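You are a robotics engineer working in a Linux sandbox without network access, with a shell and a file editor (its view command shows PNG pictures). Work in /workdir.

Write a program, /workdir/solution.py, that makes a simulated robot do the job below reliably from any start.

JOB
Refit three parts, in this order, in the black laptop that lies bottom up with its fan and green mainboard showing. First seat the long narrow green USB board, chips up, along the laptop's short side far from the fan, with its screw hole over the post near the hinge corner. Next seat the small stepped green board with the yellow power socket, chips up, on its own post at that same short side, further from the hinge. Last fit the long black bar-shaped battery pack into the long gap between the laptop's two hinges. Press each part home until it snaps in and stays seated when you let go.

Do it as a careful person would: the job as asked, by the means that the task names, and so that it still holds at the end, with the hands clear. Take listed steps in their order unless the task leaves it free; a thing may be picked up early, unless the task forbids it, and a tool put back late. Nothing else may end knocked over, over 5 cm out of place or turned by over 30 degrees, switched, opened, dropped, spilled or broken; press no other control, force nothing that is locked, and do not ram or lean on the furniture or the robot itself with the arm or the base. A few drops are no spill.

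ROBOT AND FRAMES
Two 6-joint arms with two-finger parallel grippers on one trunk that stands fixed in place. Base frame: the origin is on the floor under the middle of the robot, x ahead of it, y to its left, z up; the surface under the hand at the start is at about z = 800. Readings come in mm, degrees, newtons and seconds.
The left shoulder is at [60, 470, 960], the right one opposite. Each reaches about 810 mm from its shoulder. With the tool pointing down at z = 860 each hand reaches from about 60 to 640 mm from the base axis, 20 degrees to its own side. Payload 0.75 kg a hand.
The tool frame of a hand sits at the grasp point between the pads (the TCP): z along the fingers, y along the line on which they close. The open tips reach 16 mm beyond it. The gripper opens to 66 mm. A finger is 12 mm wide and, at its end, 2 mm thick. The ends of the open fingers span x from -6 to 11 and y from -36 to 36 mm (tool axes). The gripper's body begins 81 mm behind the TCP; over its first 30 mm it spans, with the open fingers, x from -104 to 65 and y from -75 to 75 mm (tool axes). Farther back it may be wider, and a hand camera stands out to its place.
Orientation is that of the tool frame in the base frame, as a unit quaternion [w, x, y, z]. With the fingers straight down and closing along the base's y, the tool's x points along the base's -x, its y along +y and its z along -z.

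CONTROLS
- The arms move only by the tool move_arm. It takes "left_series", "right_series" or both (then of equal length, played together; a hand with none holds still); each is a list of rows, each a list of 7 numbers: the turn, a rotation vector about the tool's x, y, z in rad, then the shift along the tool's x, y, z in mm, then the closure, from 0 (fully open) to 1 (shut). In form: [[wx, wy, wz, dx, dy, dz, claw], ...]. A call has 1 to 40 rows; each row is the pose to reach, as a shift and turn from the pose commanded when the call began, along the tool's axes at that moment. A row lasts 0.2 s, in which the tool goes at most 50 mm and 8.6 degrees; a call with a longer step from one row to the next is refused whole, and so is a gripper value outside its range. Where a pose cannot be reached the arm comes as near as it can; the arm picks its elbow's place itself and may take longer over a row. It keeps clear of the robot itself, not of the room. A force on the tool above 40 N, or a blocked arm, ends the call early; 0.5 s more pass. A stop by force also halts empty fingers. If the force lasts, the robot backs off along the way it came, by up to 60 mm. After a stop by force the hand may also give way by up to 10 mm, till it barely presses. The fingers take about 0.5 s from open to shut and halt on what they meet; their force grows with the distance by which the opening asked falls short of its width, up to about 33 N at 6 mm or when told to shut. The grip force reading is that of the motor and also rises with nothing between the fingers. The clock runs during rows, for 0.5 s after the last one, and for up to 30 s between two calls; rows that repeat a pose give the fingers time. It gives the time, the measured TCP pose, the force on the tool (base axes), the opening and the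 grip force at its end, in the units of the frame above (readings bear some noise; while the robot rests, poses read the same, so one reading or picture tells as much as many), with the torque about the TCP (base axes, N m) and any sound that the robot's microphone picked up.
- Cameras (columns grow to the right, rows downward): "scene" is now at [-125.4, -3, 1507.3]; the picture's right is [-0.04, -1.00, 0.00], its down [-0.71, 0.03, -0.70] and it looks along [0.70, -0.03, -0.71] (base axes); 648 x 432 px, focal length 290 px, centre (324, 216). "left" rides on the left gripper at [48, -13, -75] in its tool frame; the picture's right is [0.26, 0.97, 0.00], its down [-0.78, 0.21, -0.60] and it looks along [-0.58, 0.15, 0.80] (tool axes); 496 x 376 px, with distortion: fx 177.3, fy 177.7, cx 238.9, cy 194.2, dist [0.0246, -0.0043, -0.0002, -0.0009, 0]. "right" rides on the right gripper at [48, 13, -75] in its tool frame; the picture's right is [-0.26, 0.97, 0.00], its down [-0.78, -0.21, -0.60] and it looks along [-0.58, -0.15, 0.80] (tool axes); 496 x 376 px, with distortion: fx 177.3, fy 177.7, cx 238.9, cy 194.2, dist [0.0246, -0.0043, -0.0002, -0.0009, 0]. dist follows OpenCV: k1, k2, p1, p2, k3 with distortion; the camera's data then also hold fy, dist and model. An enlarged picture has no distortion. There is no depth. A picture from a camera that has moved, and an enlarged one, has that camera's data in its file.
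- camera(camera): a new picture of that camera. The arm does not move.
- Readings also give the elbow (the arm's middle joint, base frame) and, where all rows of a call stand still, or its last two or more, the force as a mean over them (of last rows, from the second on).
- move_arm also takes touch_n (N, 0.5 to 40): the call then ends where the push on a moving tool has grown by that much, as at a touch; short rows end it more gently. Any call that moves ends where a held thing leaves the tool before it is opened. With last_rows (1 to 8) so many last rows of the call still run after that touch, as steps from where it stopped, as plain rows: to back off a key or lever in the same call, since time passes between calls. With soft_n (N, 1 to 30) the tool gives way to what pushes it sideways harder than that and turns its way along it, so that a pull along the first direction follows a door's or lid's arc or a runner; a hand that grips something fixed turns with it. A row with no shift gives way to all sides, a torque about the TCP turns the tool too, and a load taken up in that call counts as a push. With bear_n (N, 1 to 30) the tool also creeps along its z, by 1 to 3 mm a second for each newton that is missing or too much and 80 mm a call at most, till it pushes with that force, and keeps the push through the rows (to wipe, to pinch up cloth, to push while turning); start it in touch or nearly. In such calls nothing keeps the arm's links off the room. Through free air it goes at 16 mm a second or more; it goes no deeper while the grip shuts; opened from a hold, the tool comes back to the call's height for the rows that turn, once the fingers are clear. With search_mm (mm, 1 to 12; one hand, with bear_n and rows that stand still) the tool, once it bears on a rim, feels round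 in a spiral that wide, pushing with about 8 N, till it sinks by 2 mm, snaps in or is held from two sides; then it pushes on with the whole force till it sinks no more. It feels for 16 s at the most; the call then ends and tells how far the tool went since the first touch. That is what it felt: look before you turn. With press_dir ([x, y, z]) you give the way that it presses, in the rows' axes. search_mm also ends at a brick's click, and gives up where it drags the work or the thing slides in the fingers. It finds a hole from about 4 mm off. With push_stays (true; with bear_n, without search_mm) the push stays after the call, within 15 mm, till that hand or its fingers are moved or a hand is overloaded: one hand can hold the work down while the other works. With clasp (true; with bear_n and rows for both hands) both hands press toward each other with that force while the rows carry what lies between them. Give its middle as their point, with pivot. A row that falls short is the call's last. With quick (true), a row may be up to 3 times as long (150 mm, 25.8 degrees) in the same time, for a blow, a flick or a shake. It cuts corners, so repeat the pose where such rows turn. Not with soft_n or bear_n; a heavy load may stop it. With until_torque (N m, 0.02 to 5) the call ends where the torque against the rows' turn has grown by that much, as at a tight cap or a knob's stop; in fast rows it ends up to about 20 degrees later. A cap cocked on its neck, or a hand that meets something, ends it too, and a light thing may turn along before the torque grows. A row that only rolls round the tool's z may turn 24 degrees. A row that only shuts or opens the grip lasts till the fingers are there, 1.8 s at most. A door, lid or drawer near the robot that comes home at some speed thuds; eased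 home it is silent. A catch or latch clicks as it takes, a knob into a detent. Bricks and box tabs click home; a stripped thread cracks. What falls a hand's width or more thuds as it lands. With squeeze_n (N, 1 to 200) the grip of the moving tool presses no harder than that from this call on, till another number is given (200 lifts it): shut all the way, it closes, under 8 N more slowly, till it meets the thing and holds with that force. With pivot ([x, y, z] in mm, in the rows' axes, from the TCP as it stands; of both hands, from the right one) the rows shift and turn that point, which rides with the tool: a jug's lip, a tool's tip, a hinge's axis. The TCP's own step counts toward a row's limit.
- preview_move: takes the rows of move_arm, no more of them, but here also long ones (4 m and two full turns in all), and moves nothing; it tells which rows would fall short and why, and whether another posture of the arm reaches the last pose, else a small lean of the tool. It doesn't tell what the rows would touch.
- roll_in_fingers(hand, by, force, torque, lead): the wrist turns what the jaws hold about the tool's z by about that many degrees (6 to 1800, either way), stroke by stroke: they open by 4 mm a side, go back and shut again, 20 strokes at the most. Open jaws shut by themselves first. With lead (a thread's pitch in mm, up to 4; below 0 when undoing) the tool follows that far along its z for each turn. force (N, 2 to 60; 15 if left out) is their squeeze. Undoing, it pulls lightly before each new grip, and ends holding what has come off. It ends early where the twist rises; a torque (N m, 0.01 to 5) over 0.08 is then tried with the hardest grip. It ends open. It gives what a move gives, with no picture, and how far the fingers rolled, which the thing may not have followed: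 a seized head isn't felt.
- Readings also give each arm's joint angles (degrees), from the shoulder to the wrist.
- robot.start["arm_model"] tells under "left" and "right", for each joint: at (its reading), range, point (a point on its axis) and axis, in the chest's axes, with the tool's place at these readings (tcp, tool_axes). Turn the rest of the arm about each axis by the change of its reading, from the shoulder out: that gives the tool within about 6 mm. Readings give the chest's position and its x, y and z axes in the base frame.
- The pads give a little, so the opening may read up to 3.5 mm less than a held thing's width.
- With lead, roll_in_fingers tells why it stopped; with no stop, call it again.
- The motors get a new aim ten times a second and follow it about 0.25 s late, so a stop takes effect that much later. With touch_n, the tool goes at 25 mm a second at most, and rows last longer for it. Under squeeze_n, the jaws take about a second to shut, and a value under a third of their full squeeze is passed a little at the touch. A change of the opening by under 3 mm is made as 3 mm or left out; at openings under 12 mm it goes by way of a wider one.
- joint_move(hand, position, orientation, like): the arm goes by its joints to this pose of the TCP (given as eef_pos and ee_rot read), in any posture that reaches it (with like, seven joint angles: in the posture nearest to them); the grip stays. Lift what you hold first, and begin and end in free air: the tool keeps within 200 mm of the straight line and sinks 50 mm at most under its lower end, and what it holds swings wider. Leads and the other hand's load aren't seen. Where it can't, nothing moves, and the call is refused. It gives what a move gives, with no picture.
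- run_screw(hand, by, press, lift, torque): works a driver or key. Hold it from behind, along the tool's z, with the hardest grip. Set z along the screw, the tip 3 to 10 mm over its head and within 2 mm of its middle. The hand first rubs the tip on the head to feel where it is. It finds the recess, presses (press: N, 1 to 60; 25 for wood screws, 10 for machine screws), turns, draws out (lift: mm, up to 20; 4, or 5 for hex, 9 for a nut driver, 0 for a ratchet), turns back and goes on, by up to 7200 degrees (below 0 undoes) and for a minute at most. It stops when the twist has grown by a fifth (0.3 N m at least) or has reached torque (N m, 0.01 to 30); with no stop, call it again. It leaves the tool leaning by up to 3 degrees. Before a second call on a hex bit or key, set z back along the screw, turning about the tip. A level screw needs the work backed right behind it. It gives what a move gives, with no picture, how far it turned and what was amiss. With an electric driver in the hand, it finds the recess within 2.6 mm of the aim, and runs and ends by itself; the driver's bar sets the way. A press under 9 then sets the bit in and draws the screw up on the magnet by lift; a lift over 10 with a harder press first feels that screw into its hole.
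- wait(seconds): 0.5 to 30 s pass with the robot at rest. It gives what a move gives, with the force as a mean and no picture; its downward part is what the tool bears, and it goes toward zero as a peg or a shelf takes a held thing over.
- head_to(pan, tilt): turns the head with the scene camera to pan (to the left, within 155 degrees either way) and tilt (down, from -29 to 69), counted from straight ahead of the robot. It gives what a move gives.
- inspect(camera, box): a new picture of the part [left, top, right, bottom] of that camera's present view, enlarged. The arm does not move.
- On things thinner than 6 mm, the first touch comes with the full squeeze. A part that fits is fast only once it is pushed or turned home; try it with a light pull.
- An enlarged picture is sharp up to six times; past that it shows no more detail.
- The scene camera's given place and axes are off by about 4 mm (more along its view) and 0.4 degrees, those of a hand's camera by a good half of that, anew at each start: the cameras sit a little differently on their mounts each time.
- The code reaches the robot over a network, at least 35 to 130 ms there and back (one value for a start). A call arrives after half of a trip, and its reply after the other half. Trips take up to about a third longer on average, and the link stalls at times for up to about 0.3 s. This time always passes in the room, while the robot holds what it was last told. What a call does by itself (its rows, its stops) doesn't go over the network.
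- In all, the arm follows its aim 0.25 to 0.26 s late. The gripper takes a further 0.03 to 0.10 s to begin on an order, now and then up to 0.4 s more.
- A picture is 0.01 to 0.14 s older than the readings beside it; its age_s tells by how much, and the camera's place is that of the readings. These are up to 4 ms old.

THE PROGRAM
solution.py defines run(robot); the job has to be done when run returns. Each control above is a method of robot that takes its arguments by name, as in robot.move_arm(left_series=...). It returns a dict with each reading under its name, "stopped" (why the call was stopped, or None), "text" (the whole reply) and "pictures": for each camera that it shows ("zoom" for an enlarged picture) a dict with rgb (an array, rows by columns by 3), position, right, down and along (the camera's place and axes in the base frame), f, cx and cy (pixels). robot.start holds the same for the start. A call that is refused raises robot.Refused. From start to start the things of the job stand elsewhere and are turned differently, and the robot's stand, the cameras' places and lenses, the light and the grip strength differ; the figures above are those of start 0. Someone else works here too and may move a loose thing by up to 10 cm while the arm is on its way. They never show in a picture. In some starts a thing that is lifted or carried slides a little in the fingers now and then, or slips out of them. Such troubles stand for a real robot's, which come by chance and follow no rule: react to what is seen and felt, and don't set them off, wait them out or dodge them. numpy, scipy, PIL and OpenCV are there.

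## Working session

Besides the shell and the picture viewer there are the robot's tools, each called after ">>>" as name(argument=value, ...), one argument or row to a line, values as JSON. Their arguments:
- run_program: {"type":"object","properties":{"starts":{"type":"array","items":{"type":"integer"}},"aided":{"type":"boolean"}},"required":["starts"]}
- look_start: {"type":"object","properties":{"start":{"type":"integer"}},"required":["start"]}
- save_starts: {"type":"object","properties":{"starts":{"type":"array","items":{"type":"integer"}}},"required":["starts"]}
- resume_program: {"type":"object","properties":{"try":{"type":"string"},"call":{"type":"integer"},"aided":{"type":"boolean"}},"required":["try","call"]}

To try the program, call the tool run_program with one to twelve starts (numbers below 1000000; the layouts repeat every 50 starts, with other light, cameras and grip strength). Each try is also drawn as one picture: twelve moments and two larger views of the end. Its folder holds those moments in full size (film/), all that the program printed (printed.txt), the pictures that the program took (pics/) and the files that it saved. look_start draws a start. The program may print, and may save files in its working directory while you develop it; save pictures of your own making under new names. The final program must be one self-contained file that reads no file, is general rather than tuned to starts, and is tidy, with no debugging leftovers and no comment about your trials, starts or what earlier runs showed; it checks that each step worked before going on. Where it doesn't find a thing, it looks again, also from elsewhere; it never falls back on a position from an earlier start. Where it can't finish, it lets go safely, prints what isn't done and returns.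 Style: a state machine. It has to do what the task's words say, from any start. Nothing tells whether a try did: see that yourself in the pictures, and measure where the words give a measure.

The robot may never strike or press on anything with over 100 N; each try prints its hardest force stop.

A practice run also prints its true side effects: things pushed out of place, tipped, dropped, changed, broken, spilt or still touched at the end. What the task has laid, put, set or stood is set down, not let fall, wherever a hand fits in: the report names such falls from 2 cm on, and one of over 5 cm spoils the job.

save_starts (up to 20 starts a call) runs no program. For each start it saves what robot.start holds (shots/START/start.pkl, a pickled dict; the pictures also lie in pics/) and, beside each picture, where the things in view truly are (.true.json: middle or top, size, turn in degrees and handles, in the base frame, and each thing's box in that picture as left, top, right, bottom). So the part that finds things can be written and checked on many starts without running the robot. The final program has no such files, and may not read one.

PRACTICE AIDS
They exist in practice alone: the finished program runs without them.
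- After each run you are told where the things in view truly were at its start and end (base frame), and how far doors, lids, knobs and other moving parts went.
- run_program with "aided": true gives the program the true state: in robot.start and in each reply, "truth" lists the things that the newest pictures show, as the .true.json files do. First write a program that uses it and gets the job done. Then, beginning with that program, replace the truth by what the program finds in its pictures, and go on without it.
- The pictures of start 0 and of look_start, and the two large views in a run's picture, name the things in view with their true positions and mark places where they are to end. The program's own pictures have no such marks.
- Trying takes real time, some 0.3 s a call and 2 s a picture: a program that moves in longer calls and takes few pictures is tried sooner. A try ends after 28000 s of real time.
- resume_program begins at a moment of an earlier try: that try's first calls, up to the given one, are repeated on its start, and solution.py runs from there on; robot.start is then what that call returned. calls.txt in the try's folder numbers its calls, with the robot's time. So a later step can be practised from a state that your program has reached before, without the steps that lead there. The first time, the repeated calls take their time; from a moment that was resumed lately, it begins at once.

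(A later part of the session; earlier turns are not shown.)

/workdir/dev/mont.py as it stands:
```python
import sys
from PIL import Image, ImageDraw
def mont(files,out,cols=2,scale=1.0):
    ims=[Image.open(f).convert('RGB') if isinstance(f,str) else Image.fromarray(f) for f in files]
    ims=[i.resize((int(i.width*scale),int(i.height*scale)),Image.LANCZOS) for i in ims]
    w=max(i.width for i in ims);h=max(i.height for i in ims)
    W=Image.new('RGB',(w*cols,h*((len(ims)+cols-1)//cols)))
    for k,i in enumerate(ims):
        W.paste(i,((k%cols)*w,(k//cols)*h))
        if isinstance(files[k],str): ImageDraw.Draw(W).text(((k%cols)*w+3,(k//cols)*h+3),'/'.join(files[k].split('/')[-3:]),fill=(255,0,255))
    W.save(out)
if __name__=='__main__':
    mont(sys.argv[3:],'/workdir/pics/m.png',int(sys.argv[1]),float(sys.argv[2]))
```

>>> run_program(
  starts=[25,27,111,110,20,75,77,118],
)

```text
start 25: the program ran to its end; ended at 90 s after 72 calls; force stops 0; side effects: none; picture: runs/061_start25/film.png
truly, at the start (base frame, mm): opened laptop middle [512.0, 144.0, 814.0], turned -84.0 degrees; laptop battery pack middle [333.0, 150.0, 809.0], turned -90.0 degrees; usb board middle [460.0, -149.0, 803.0], turned -90.0 degrees; cooling fan middle [468.0, 252.0, 814.0], turned to -0.0 degrees (shut 0.0, open 360.0); laptop lid middle [520.0, 145.0, 803.0], turned to -0.0 degrees (shut 0.0, open 135.0); black aerial lead middle [522.0, 46.0, 811.0]; grey aerial lead middle [527.0, 44.0, 811.0]; power jack board middle [579.0, -142.0, 803.0], turned -90.0 degrees; clock battery middle [547.0, 312.0, 819.0], turned -84.0 degrees; wireless card middle [662.0, -298.0, 801.0], turned -78.0 degrees
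truly, at the end (base frame, mm): opened laptop middle [512.0, 144.0, 814.0], turned -84.0 degrees; clock battery middle [547.0, 312.0, 819.0], turned -84.0 degrees; cooling fan middle [468.0, 252.0, 814.0], turned to 0.0 degrees (shut 0.0, open 360.0); usb board middle [460.0, -149.0, 803.0], turned -90.0 degrees; wireless card middle [662.0, -298.0, 801.0], turned -78.0 degrees; laptop battery pack middle [333.0, 150.0, 809.0], turned -90.0 degrees; laptop lid middle [520.0, 145.0, 803.0], turned to -0.0 degrees (shut 0.0, open 135.0); black aerial plug middle [524.0, 99.0, 811.0], turned -60.0 degrees; grey aerial plug middle [532.0, 96.0, 811.0], turned -53.0 degrees; nylon spudger middle [607.0, 670.0, 802.0], turned -89.0 degrees; power jack board middle [551.0, -7.0, 814.0], turned -84.0 degrees; black aerial lead middle [522.0, 46.0, 811.0]; grey aerial lead middle [527.0, 44.0, 811.0]; dust brush middle [635.0, 675.0, 808.0], turned -86.0 degrees; red tester screwdriver middle [801.0, -388.0, 811.0], turned -123.0 degrees
truly, parts that move: cooling fan turns from 0 (shut) to 360 (open) degrees: -0 at the start, -0 to -0 on the way, 0 at the end; laptop lid turns from 0 (shut) to 135 (open) degrees: -0 at the start, -0 to -0 on the way, -0 at the end; right top drawer slides from 0 (shut) to 340 (open) mm: 0 at the start, 0 to 0 on the way, 0 at the end
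All three parts are seated.

start 27: the program ran to its end; ended at 86 s after 71 calls; force stops 0; side effects: none; picture: runs/061_start27/film.png
truly, at the start (base frame, mm): opened laptop middle [524.0, 82.0, 814.0], turned -96.0 degrees; usb board middle [460.0, -199.0, 803.0], turned -90.0 degrees; nylon spudger middle [607.0, 619.0, 802.0], turned -89.0 degrees; dust brush middle [635.0, 625.0, 808.0], turned -86.0 degrees; power jack board middle [578.0, -192.0, 803.0], turned -90.0 degrees; left top drawer middle [470.0, 601.0, 635.0], slid to 0.0 (shut 0.0, open 360.0); microfibre cloth middle [649.0, 822.0, 803.0], its own corners [[571.0, 898.0, 803.0], [574.0, 750.0, 803.0], [722.0, 750.0, 803.0], [719.0, 897.0, 803.0]], 100% lying open; laptop battery pack middle [333.0, 100.0, 809.0], turned -90.0 degrees; wireless card middle [662.0, -348.0, 801.0], turned -78.0 degrees; laptop lid middle [532.0, 81.0, 803.0], turned to -0.0 degrees (shut 0.0, open 135.0)
truly, at the end (base frame, mm): opened laptop middle [524.0, 82.0, 814.0], turned -96.0 degrees; usb board middle [460.0, -199.0, 803.0], turned -90.0 degrees; cooling fan middle [503.0, 196.0, 814.0], turned to 0.0 degrees (shut 0.0, open 360.0); wireless card middle [662.0, -348.0, 801.0], turned -78.0 degrees; power jack board middle [530.0, -74.0, 814.0], turned -95.0 degrees; laptop battery pack middle [333.0, 100.0, 809.0], turned -90.0 degrees; nylon spudger middle [607.0, 619.0, 802.0], turned -89.0 degrees; laptop lid middle [532.0, 81.0, 803.0], turned to -0.0 degrees (shut 0.0, open 135.0); grey aerial lead middle [518.0, -19.0, 811.0]; black aerial lead middle [513.0, -16.0, 811.0]; dust brush middle [635.0, 625.0, 808.0], turned -86.0 degrees
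truly, parts that move: left top drawer slides from 0 (shut) to 360 (open) mm: 0 at the start, 0 to 0 on the way, 0 at the end; laptop lid turns from 0 (shut) to 135 (open) degrees: -0 at the start, -0 to -0 on the way, -0 at the end; cooling fan turns from 0 (shut) to 360 (open) degrees: -0 at the start, -0 to -0 on the way, 0 at the end; right top drawer slides from 0 (shut) to 340 (open) mm: 0 at the start, 0 to 0 on the way, 0 at the end
All three parts are seated.

start 111: the program ran to its end; ended at 953 s after 405 calls; force stops 0; side effects: jack board tipped; picture: runs/061_start111/film.png
truly, at the start (base frame, mm): opened laptop middle [606.0, 41.0, 814.0], turned -70.0 degrees; laptop battery pack middle [383.0, 100.0, 809.0], turned -90.0 degrees; usb board middle [510.0, -199.0, 803.0], turned -90.0 degrees; cooling fan middle [537.0, 135.0, 814.0], turned to -0.0 degrees (shut 0.0, open 360.0); power jack board middle [629.0, -192.0, 803.0], turned -90.0 degrees; black aerial lead middle [639.0, -52.0, 811.0]; grey aerial lead middle [646.0, -52.0, 811.0]; laptop lid middle [614.0, 44.0, 803.0], turned to -0.0 degrees (shut 0.0, open 135.0); clock battery middle [599.0, 213.0, 819.0], turned -70.0 degrees
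truly, at the end (base frame, mm): opened laptop middle [606.0, 41.0, 814.0], turned -70.0 degrees; usb board middle [510.0, -199.0, 803.0], turned -90.0 degrees; clock battery middle [599.0, 213.0, 819.0], turned -70.0 degrees; cooling fan middle [537.0, 135.0, 814.0], turned to -0.0 degrees (shut 0.0, open 360.0); laptop battery pack middle [383.0, 100.0, 809.0], turned -90.0 degrees; wireless card middle [712.0, -348.0, 801.0], turned -78.0 degrees; power jack board middle [704.0, -142.0, 803.0], turned 90.0 degrees; nylon spudger middle [657.0, 620.0, 802.0], turned -89.0 degrees; black aerial lead middle [639.0, -52.0, 811.0]; grey aerial lead middle [646.0, -52.0, 811.0]; dust brush middle [685.0, 625.0, 808.0], turned -86.0 degrees
truly, parts that move: cooling fan turns from 0 (shut) to 360 (open) degrees: -0 at the start, -0 to -0 on the way, -0 at the end; laptop lid turns from 0 (shut) to 135 (open) degrees: -0 at the start, -0 to -0 on the way, -0 at the end; right top drawer slides from 0 (shut) to 340 (open) mm: 0 at the start, 0 to 0 on the way, 0 at the end
carry: the right arm was stopped: stopped in row 7 (right hand): the held thing left the tool; the commanded pose is now the measured one
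seek: the power socket board is not in sight
seek: the power socket board is not in sight
seek: the power socket board is not in sight
seek: the power socket board is not in sight
seek: the power socket board is not in sight
seek: the power socket board is not in sight
seek: the power socket board is not in sight
seek: the power socket board is not in sight
seek: the power socket board is not in sight
Not done: power socket board

start 110: the program ran to its end; ended at 89 s after 70 calls; force stops 0; side effects: none; picture: runs/061_start110/film.png
truly, at the start (base frame, mm): opened laptop middle [520.0, 130.0, 814.0], turned -75.0 degrees; cooling fan middle [459.0, 229.0, 814.0], turned to -0.0 degrees (shut 0.0, open 360.0); laptop battery pack middle [333.0, 200.0, 809.0], turned -90.0 degrees; usb board middle [460.0, -99.0, 803.0], turned -90.0 degrees; clock battery middle [528.0, 302.0, 819.0], turned -75.0 degrees; laptop lid middle [528.0, 132.0, 803.0], turned to -0.0 degrees (shut 0.0, open 135.0); power jack board middle [578.0, -92.0, 803.0], turned -90.0 degrees; wireless card middle [662.0, -248.0, 801.0], turned -78.0 degrees
truly, at the end (base frame, mm): opened laptop middle [520.0, 130.0, 814.0], turned -75.0 degrees; clock battery middle [528.0, 302.0, 819.0], turned -75.0 degrees; cooling fan middle [459.0, 229.0, 814.0], turned to 0.0 degrees (shut 0.0, open 360.0); laptop battery pack middle [333.0, 200.0, 809.0], turned -90.0 degrees; usb board middle [460.0, -99.0, 803.0], turned -90.0 degrees; wireless card middle [662.0, -248.0, 801.0], turned -78.0 degrees; laptop lid middle [528.0, 132.0, 803.0], turned to -0.0 degrees (shut 0.0, open 135.0); black aerial plug middle [540.0, 87.0, 811.0], turned -51.0 degrees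; grey aerial plug middle [548.0, 86.0, 811.0], turned -44.0 degrees; power jack board middle [582.0, -13.0, 814.0], turned -75.0 degrees; red tester screwdriver middle [800.0, -338.0, 811.0], turned -123.0 degrees; black aerial lead middle [545.0, 34.0, 811.0]; grey aerial lead middle [551.0, 33.0, 811.0]
truly, parts that move: cooling fan turns from 0 (shut) to 360 (open) degrees: -0 at the start, -0 to -0 on the way, 0 at the end; laptop lid turns from 0 (shut) to 135 (open) degrees: -0 at the start, -0 to -0 on the way, -0 at the end; right top drawer slides from 0 (shut) to 340 (open) mm: 0 at the start, 0 to 0 on the way, 0 at the end
All three parts are seated.

start 20: the program ran to its end; ended at 106 s after 92 calls; force stops 0; side effects: none; picture: runs/061_start20/film.png
truly, at the start (base frame, mm): opened laptop middle [516.0, 145.0, 814.0], turned -100.0 degrees; laptop battery pack middle [333.0, 200.0, 809.0], turned -90.0 degrees; usb board middle [460.0, -99.0, 803.0], turned -90.0 degrees; cooling fan middle [502.0, 260.0, 814.0], turned to -0.0 degrees (shut 0.0, open 360.0); laptop lid middle [524.0, 143.0, 803.0], turned to -0.0 degrees (shut 0.0, open 135.0); power jack board middle [578.0, -92.0, 803.0], turned -90.0 degrees; clock battery middle [595.0, 298.0, 819.0], turned -100.0 degrees; wireless card middle [662.0, -248.0, 801.0], turned -78.0 degrees
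truly, at the end (base frame, mm): opened laptop middle [516.0, 145.0, 814.0], turned -100.0 degrees; cooling fan middle [502.0, 260.0, 814.0], turned to 0.0 degrees (shut 0.0, open 360.0); clock battery middle [595.0, 298.0, 819.0], turned -100.0 degrees; laptop battery pack middle [333.0, 200.0, 809.0], turned -90.0 degrees; usb board middle [460.0, -99.0, 803.0], turned -90.0 degrees; laptop lid middle [524.0, 143.0, 803.0], turned to -0.0 degrees (shut 0.0, open 135.0); wireless card middle [662.0, -248.0, 801.0], turned -78.0 degrees; black aerial plug middle [516.0, 98.0, 811.0], turned -75.0 degrees; grey aerial plug middle [523.0, 93.0, 811.0], turned -68.0 degrees; power jack board middle [513.0, -11.0, 814.0], turned -99.0 degrees; black aerial lead middle [499.0, 47.0, 811.0]; grey aerial lead middle [504.0, 44.0, 811.0]; red tester screwdriver middle [800.0, -338.0, 811.0], turned -123.0 degrees
truly, parts that move: cooling fan turns from 0 (shut) to 360 (open) degrees: -0 at the start, -0 to -0 on the way, 0 at the end; laptop lid turns from 0 (shut) to 135 (open) degrees: -0 at the start, -0 to -0 on the way, -0 at the end; right top drawer slides from 0 (shut) to 340 (open) mm: 0 at the start, 0 to 0 on the way, 0 at the end
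All three parts are seated.

start 75: the program ran to its end; ended at 93 s after 70 calls; force stops 0; side effects: none; picture: runs/061_start75/film.png
truly, at the start (base frame, mm): opened laptop middle [512.0, 144.0, 814.0], turned -84.0 degrees; laptop battery pack middle [333.0, 150.0, 809.0], turned -90.0 degrees; usb board middle [460.0, -149.0, 803.0], turned -90.0 degrees; cooling fan middle [468.0, 252.0, 814.0], turned to -0.0 degrees (shut 0.0, open 360.0); laptop lid middle [520.0, 145.0, 803.0], turned to -0.0 degrees (shut 0.0, open 135.0); power jack board middle [578.0, -142.0, 803.0], turned -90.0 degrees; black aerial lead middle [522.0, 45.0, 811.0]; grey aerial lead middle [527.0, 44.0, 811.0]; clock battery middle [548.0, 312.0, 819.0], turned -84.0 degrees; wireless card middle [662.0, -298.0, 801.0], turned -78.0 degrees
truly, at the end (base frame, mm): opened laptop middle [512.0, 144.0, 814.0], turned -84.0 degrees; clock battery middle [548.0, 312.0, 819.0], turned -84.0 degrees; cooling fan middle [468.0, 252.0, 814.0], turned to 0.0 degrees (shut 0.0, open 360.0); usb board middle [460.0, -149.0, 803.0], turned -90.0 degrees; laptop battery pack middle [333.0, 150.0, 809.0], turned -90.0 degrees; wireless card middle [662.0, -298.0, 801.0], turned -78.0 degrees; laptop lid middle [520.0, 145.0, 803.0], turned to -0.0 degrees (shut 0.0, open 135.0); black aerial plug middle [524.0, 99.0, 811.0], turned -60.0 degrees; grey aerial plug middle [532.0, 96.0, 811.0], turned -53.0 degrees; nylon spudger middle [607.0, 669.0, 802.0], turned -89.0 degrees; power jack board middle [551.0, -7.0, 814.0], turned -86.0 degrees; black aerial lead middle [522.0, 45.0, 811.0]; grey aerial lead middle [527.0, 44.0, 811.0]; dust brush middle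 [635.0, 675.0, 808.0], turned -86.0 degrees; red tester screwdriver middle [800.0, -388.0, 811.0], turned -123.0 degrees
truly, parts that move: cooling fan turns from 0 (shut) to 360 (open) degrees: -0 at the start, -0 to -0 on the way, 0 at the end; laptop lid turns from 0 (shut) to 135 (open) degrees: -0 at the start, -0 to -0 on the way, -0 at the end; right top drawer slides from 0 (shut) to 340 (open) mm: 0 at the start, 0 to 0 on the way, 0 at the end
All three parts are seated.

start 77: the program ran to its end; ended at 98 s after 80 calls; force stops 0; side effects: none; picture: runs/061_start77/film.png
truly, at the start (base frame, mm): opened laptop middle [524.0, 82.0, 814.0], turned -96.0 degrees; usb board middle [460.0, -199.0, 803.0], turned -90.0 degrees; power jack board middle [578.0, -192.0, 803.0], turned -90.0 degrees; wireless card middle [662.0, -348.0, 801.0], turned -78.0 degrees; nylon spudger middle [607.0, 619.0, 802.0], turned -89.0 degrees; grey aerial lead middle [518.0, -19.0, 811.0]; black aerial lead middle [513.0, -16.0, 811.0]; dust brush middle [635.0, 625.0, 808.0], turned -86.0 degrees; microfibre cloth middle [649.0, 822.0, 803.0], its own corners [[571.0, 898.0, 803.0], [574.0, 750.0, 803.0], [722.0, 750.0, 803.0], [719.0, 897.0, 803.0]], 100% lying open; left top drawer middle [470.0, 601.0, 635.0], slid to 0.0 (shut 0.0, open 360.0); red tester screwdriver middle [800.0, -438.0, 811.0], turned -123.0 degrees; laptop lid middle [532.0, 81.0, 803.0], turned to -0.0 degrees (shut 0.0, open 135.0)
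truly, at the end (base frame, mm): opened laptop middle [524.0, 82.0, 814.0], turned -96.0 degrees; usb board middle [460.0, -199.0, 803.0], turned -90.0 degrees; cooling fan middle [503.0, 196.0, 814.0], turned to 0.0 degrees (shut 0.0, open 360.0); wireless card middle [662.0, -348.0, 801.0], turned -78.0 degrees; power jack board middle [530.0, -73.0, 814.0], turned -97.0 degrees; laptop battery pack middle [333.0, 100.0, 809.0], turned -90.0 degrees; nylon spudger middle [607.0, 619.0, 802.0], turned -89.0 degrees; laptop lid middle [532.0, 81.0, 803.0], turned to -0.0 degrees (shut 0.0, open 135.0); grey aerial lead middle [518.0, -19.0, 811.0]; black aerial lead middle [513.0, -16.0, 811.0]; dust brush middle [635.0, 625.0, 808.0], turned -86.0 degrees
truly, parts that move: left top drawer slides from 0 (shut) to 360 (open) mm: 0 at the start, 0 to 0 on the way, 0 at the end; laptop lid turns from 0 (shut) to 135 (open) degrees: -0 at the start, -0 to -0 on the way, -0 at the end; cooling fan turns from 0 (shut) to 360 (open) degrees: -0 at the start, -0 to -0 on the way, 0 at the end; right top drawer slides from 0 (shut) to 340 (open) mm: 0 at the start, 0 to 0 on the way, 0 at the end
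All three parts are seated.

start 118: the program ran to its end; ended at 94 s after 77 calls; force stops 0; side effects: none; picture: runs/061_start118/film.png
truly, at the start (base frame, mm): opened laptop middle [548.0, 153.0, 814.0], turned -96.0 degrees; laptop battery pack middle [383.0, 200.0, 809.0], turned -90.0 degrees; cooling fan middle [526.0, 267.0, 814.0], turned to -0.0 degrees (shut 0.0, open 360.0); laptop lid middle [556.0, 152.0, 803.0], turned to -0.0 degrees (shut 0.0, open 135.0); clock battery middle [616.0, 311.0, 819.0], turned -96.0 degrees; usb board middle [510.0, -99.0, 803.0], turned -90.0 degrees; power jack board middle [629.0, -92.0, 803.0], turned -90.0 degrees
truly, at the end (base frame, mm): opened laptop middle [548.0, 153.0, 814.0], turned -96.0 degrees; cooling fan middle [526.0, 267.0, 814.0], turned to -0.0 degrees (shut 0.0, open 360.0); clock battery middle [616.0, 311.0, 819.0], turned -96.0 degrees; laptop battery pack middle [383.0, 200.0, 809.0], turned -90.0 degrees; usb board middle [510.0, -99.0, 803.0], turned -90.0 degrees; laptop lid middle [556.0, 152.0, 803.0], turned to -0.0 degrees (shut 0.0, open 135.0); black aerial plug middle [551.0, 106.0, 811.0], turned -71.0 degrees; grey aerial plug middle [559.0, 102.0, 811.0], turned -65.0 degrees; wireless card middle [712.0, -248.0, 801.0], turned -78.0 degrees; power jack board middle [556.0, -2.0, 814.0], turned -95.0 degrees; black aerial lead middle [538.0, 55.0, 811.0]; grey aerial lead middle [543.0, 52.0, 811.0]
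truly, parts that move: cooling fan turns from 0 (shut) to 360 (open) degrees: -0 at the start, -0 to -0 on the way, -0 at the end; laptop lid turns from 0 (shut) to 135 (open) degrees: -0 at the start, -0 to -0 on the way, -0 at the end; right top drawer slides from 0 (shut) to 340 (open) mm: 0 at the start, 0 to 0 on the way, 0 at the end
All three parts are seated.
```

```bash
cd /workdir && ./pp 061 jack 25 27 110 20 75 77 118; ./lg 061 111 | head -48; ls runs/061_start111/pics | head -60 | tr '\n' ' '
```

```text
# 25: tip 9 lean 37 bend 58| [0.1 0.1 1] [-0.2 -2.9 0.8] toe [-18 -5.7 19.1]| p4| p1| [0 0.1 -0.2] [-0.5 -0.6 0.2] toe [-17 -6.3 34.6]|
# 27: tip -5 lean 31 bend 64| [0.5 0.4 0.8] [-0.4 -1.8 3.4] toe [-17.9 -8.5 21.7]| p4| p7| p1| [0 0 -0] [-0.6 -0.5 1.6] toe [-17.6 -5.6 29.4]|
# 110: tip 19 lean 42 bend 56| [0.5 0 1.3] [-0.2 -2.7 0.2] toe [-16.2 -8.4 22.6]| p4| p7| p1| [0 0 -0] [-0.4 -0.2 -0] toe [-16.6 -7.7 30.8]|
# 20: tip 17 lean 33 bend 59| [0.4 0.4 1] [-0.4 -1.9 2.2] toe [-16.5 -8.4 22]| p4| p7| p1| [0 0 -0] [-0.6 -0.2 0.2] toe [-16 -3.4 34.8]|
# 75: tip 10 lean 38 bend 58| [-0.1 0 1.1] [-2 -4.2 -0.5] toe [-19.3 -4.6 18.9]| p4| p7| p1| [-0.1 0 -0.1] [-0.5 -0.3 -2] toe [-18.3 -7.9 31.7]|
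# 77: tip 0 lean 31 bend 65| [-0.1 0 0.9] [-0.4 -1.8 -1.2] toe [-17.5 -7.3 19.2]| p4| p1| [-0.1 0.1 -0.3] [-0.6 -0.4 -1.3] toe [-17.3 -5.8 33.8]|
# 118: tip 29 lean 38 bend 58| [-0 0.2 0.9] [-1.8 -4 0.5] toe [-19.8 -7.6 18.1]| p4| p7| p1| [0.1 0 -0.3] [-0.7 -0.6 0.4] toe [-16.6 -4.8 33.5]|
== prepare 0 jack
cal left True 0.94 [2.28 -1.07 0.41 -0.05 0.01 0.08]
cal right True 0.93 [2.86 0 0.62 0.04 0 -0.08]
== survey 7.3 jack
spot laptop 4 [605.33 37.98 800 0 0 19.73] 0.94
spot jack 6 [644.81 -184.82 800 0 0 -0.04] 0.90
== plan 8.6 jack
plan right lean 41 False [71, 50]
== approach 8.6 jack
 search jack 7 0.17>0.82 4 off [3.49 -9.52 -4.09 -0.02 1.74 -3.6] 0.2s
grasp_pose [-0 -41 -0] bend 79
== grasp 22.6 jack
8 g 0.80 [-5.4 5.9 56.7] [2.6 1.5 -2.8] F [-4.76 -3.4 3.58] 30.0
9 g 0.80 [-2.3 -0.1 15.2] [-0.4 -0.2 -0.4] F [-11.74 -8.65 -0.96] 30.0
10 g 0.80 [1.4 2 10.9] [-0 0.1 -0.3] F [10.59 6.78 -1.26] 30.0
11 g 0.80 [0.8 0.5 14.9] [-0.5 0 -0] F [7.39 4.6 -8.94] 30.0
12 g 0.79 [-1.2 0.1 7.7] [0.5 0.4 -0.1] F [4.82 3.32 -2.87] 30.0
13 g 0.79 [-0.9 0.2 4.4] [0.3 0.6 -0] F [-11.4 -8.13 4.2] 30.0
14 g 0.79 [-1.3 -0.1 0.7] [0.2 0.3 -0.1] F [-13.22 -8.75 5.6] 30.0
15 g 0.78*10 [-1.3 -0.1 1] [0.4 -0 0] F [-11.32 -7.26 5.21] 19.6
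== carry 43.8 jack
cant [0 0] bend 49 now [33 44 79 -45 31 -109]
 !! 48.3 move_arm ['stopped in row 7 (right hand): the held thing left the tool; the commanded pose is now the measured one'] None stopped in row 7 (r
>>> carry: the right arm was stopped: stopped in row 7 (right hand): the held thing left the tool; the commanded pose is now the measured one
== recover 48.3 jack
== survey 63.3 jack
spot laptop 17 [605.76 38.34 800 0 0 19.73] 0.95
 search jack 19 0.35>0.35 50 off [-1.03 -0.95 1.5 -1.92 -3.56 -0.22] 0.6s
 search jack 19 0.19>0.36 50 off [-0.9 -3.99 0.87 -6.2 -4.47 3.06] 0.7s
 search jack 19 0.54>0.54 50 off [-0.46 0.49 0.74 -2.83 -3.99 1.65] 0.7s
 search jack 20 0.26>0.26 50 off [0.71 -0.45 0.41 -0.49 -0.46 -1.26] 0.7s
 search jack 20 0.14>0.22 50 off [-1.06 -0.17 -2.79 4.7 4.8 -12.43] 0.8s
 search jack 20 0.18>0.28 50 off [3.32 -0.31 3.61 6.73 -5.99 -8.8] 0.7s
 search jack 21 0.30>0.33 50 off [-0.84 10.28 -7.65 -2.38 3.28 7.44] 0.7s
 search jack 21 0.21>0.34 50 off [0.16 -5.15 6.76 -17.56 0.38 0.42] 0.7s
 search jack 21 0.31>0.31 50 off [-3.39 -0.14 0.16 -2.79 0.04 0.92] 0.7s
spot jack 21 None 0.31*50
 search jack 23 0.17>0.22 50 off [-0.4 -0.94 -0.74 -1.83 0.53 -7.91] 0.7s
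 search jack 23 0.16>0.22 50 off [6.5 0.02 -0.06 1.44 -0.06 -11.15] 0.7s
 search jack 23 0.19>0.22 50 off [-2.65 0.13 -7.33 -4.82 -5.58 -9.33] 0.7s
 search jack 24 0.28>0.35 50 off [0.26 -2.52 -0.84 -0.32 3.69 -6.23] 0.6s
 search jack 24 0.21>0.37 50 off [12.08 -14.39 -9.62 -30.09 3.17 -6.8] 0.5s
 search jack 24 0.27>0.30 50 off [-8.1 -4.79 5.55 0.74 1.3 -5.63] 0.6s
 search jack 25 0.28>0.33 50 off [0.51 4.41 2.26 -2.96 -2.03 10.23] 0.6s
 search jack 25 0.25>0.35 50 off [2.34 1.69 -0.76 2.54 1.6 3.58] 0.6s
 search jack 25 0.28>0.35 50 off [-15.63 -6.07 13.12 13.44 1.47 5.94] 0.6s
spot jack 25 None 0.35*50
 search jack 27 0.33>0.37 50 off [-4.82 -5.89 1.15 -13.96 5.38 9.17] 0.6s
000_left.json 000_left.png 000_right.json 000_right.png 000_scene.json 000_scene.png 002_zoom.json 002_zoom.png 005_zoom.json 005_zoom.png 007_scene.json 007_scene.png 008_zoom.json 008_zoom.png 009_zoom.json 009_zoom.png 010_zoom.json 010_zoom.png 011_zoom.json 011_zoom.png 016_zoom.json 016_zoom.png 019_zoom.json 019_zoom.png 022_zoom.json 022_zoom.png 030_zoom.json 030_zoom.png 033_zoom.json 033_zoom.png 036_zoom.json 036_zoom.png 038_zoom.json 038_zoom.png 040_zoom.json 040_zoom.png 043_zoom.json 043_zoom.png 055_scene.json 055_scene.png 056_zoom.json 056_zoom.png 057_zoom.json 057_zoom.png 058_zoom.json 058_zoom.png 059_zoom.json 059_zoom.png 060_zoom.json 060_zoom.png 061_zoom.json 061_zoom.png 063_zoom.json 063_zoom.png 064_zoom.json 064_zoom.png 065_zoom.json 065_zoom.png 066_zoom.json 066_zoom.png 
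```

```bash
cd /workdir && P=runs/061_start111/pics; ls $P | grep png | sed -n 33,90p | tr '\n' ' '; python3 dev/mont.py 3 0.9 $P/043_zoom.png $P/056_zoom.png $P/058_zoom.png $P/059_zoom.png $(ls $P/*_zoom.png | sed -n '30p;31p')
```

```text
070_zoom.png 071_zoom.png 076_zoom.png 077_zoom.png 078_zoom.png 079_zoom.png 086_zoom.png 087_zoom.png 088_zoom.png 089_zoom.png 097_zoom.png 098_zoom.png 099_zoom.png 100_zoom.png 105_scene.png 106_zoom.png 107_zoom.png 108_zoom.png 109_zoom.png 110_zoom.png 111_zoom.png 112_zoom.png 114_zoom.png 115_zoom.png 116_zoom.png 117_zoom.png 118_zoom.png 119_zoom.png 121_zoom.png 126_zoom.png 127_zoom.png 128_zoom.png 129_zoom.png 134_zoom.png 135_zoom.png 136_zoom.png 138_zoom.png 144_zoom.png 145_zoom.png 146_zoom.png 147_zoom.png 152_scene.png 153_zoom.png 154_zoom.png 155_zoom.png 156_zoom.png 157_zoom.png 158_zoom.png 159_zoom.png 160_zoom.png 161_zoom.png 162_zoom.png 163_zoom.png 165_zoom.png 166_zoom.png 167_zoom.png 172_zoom.png 173_zoom.png 
```

View /workdir/pics/m.png

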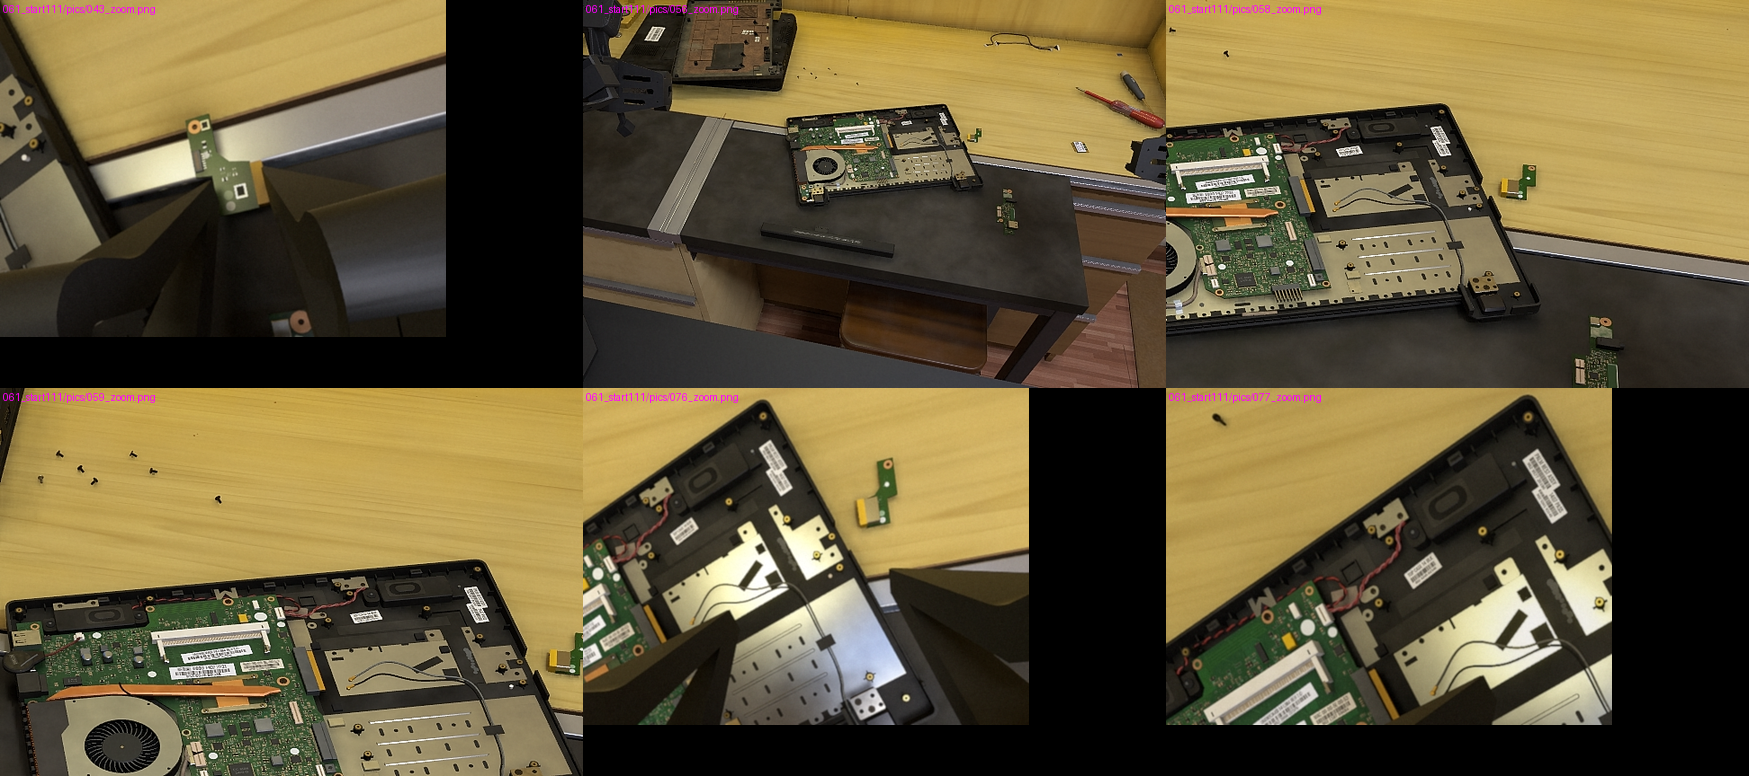

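```bash
cd /workdir && ./mk src/x_debug.py && df -h /workdir | tail -1 && du -sh runs
```

```text
/dev/vda        252G  5.2G   76G   7% /
3.7G	runs
```

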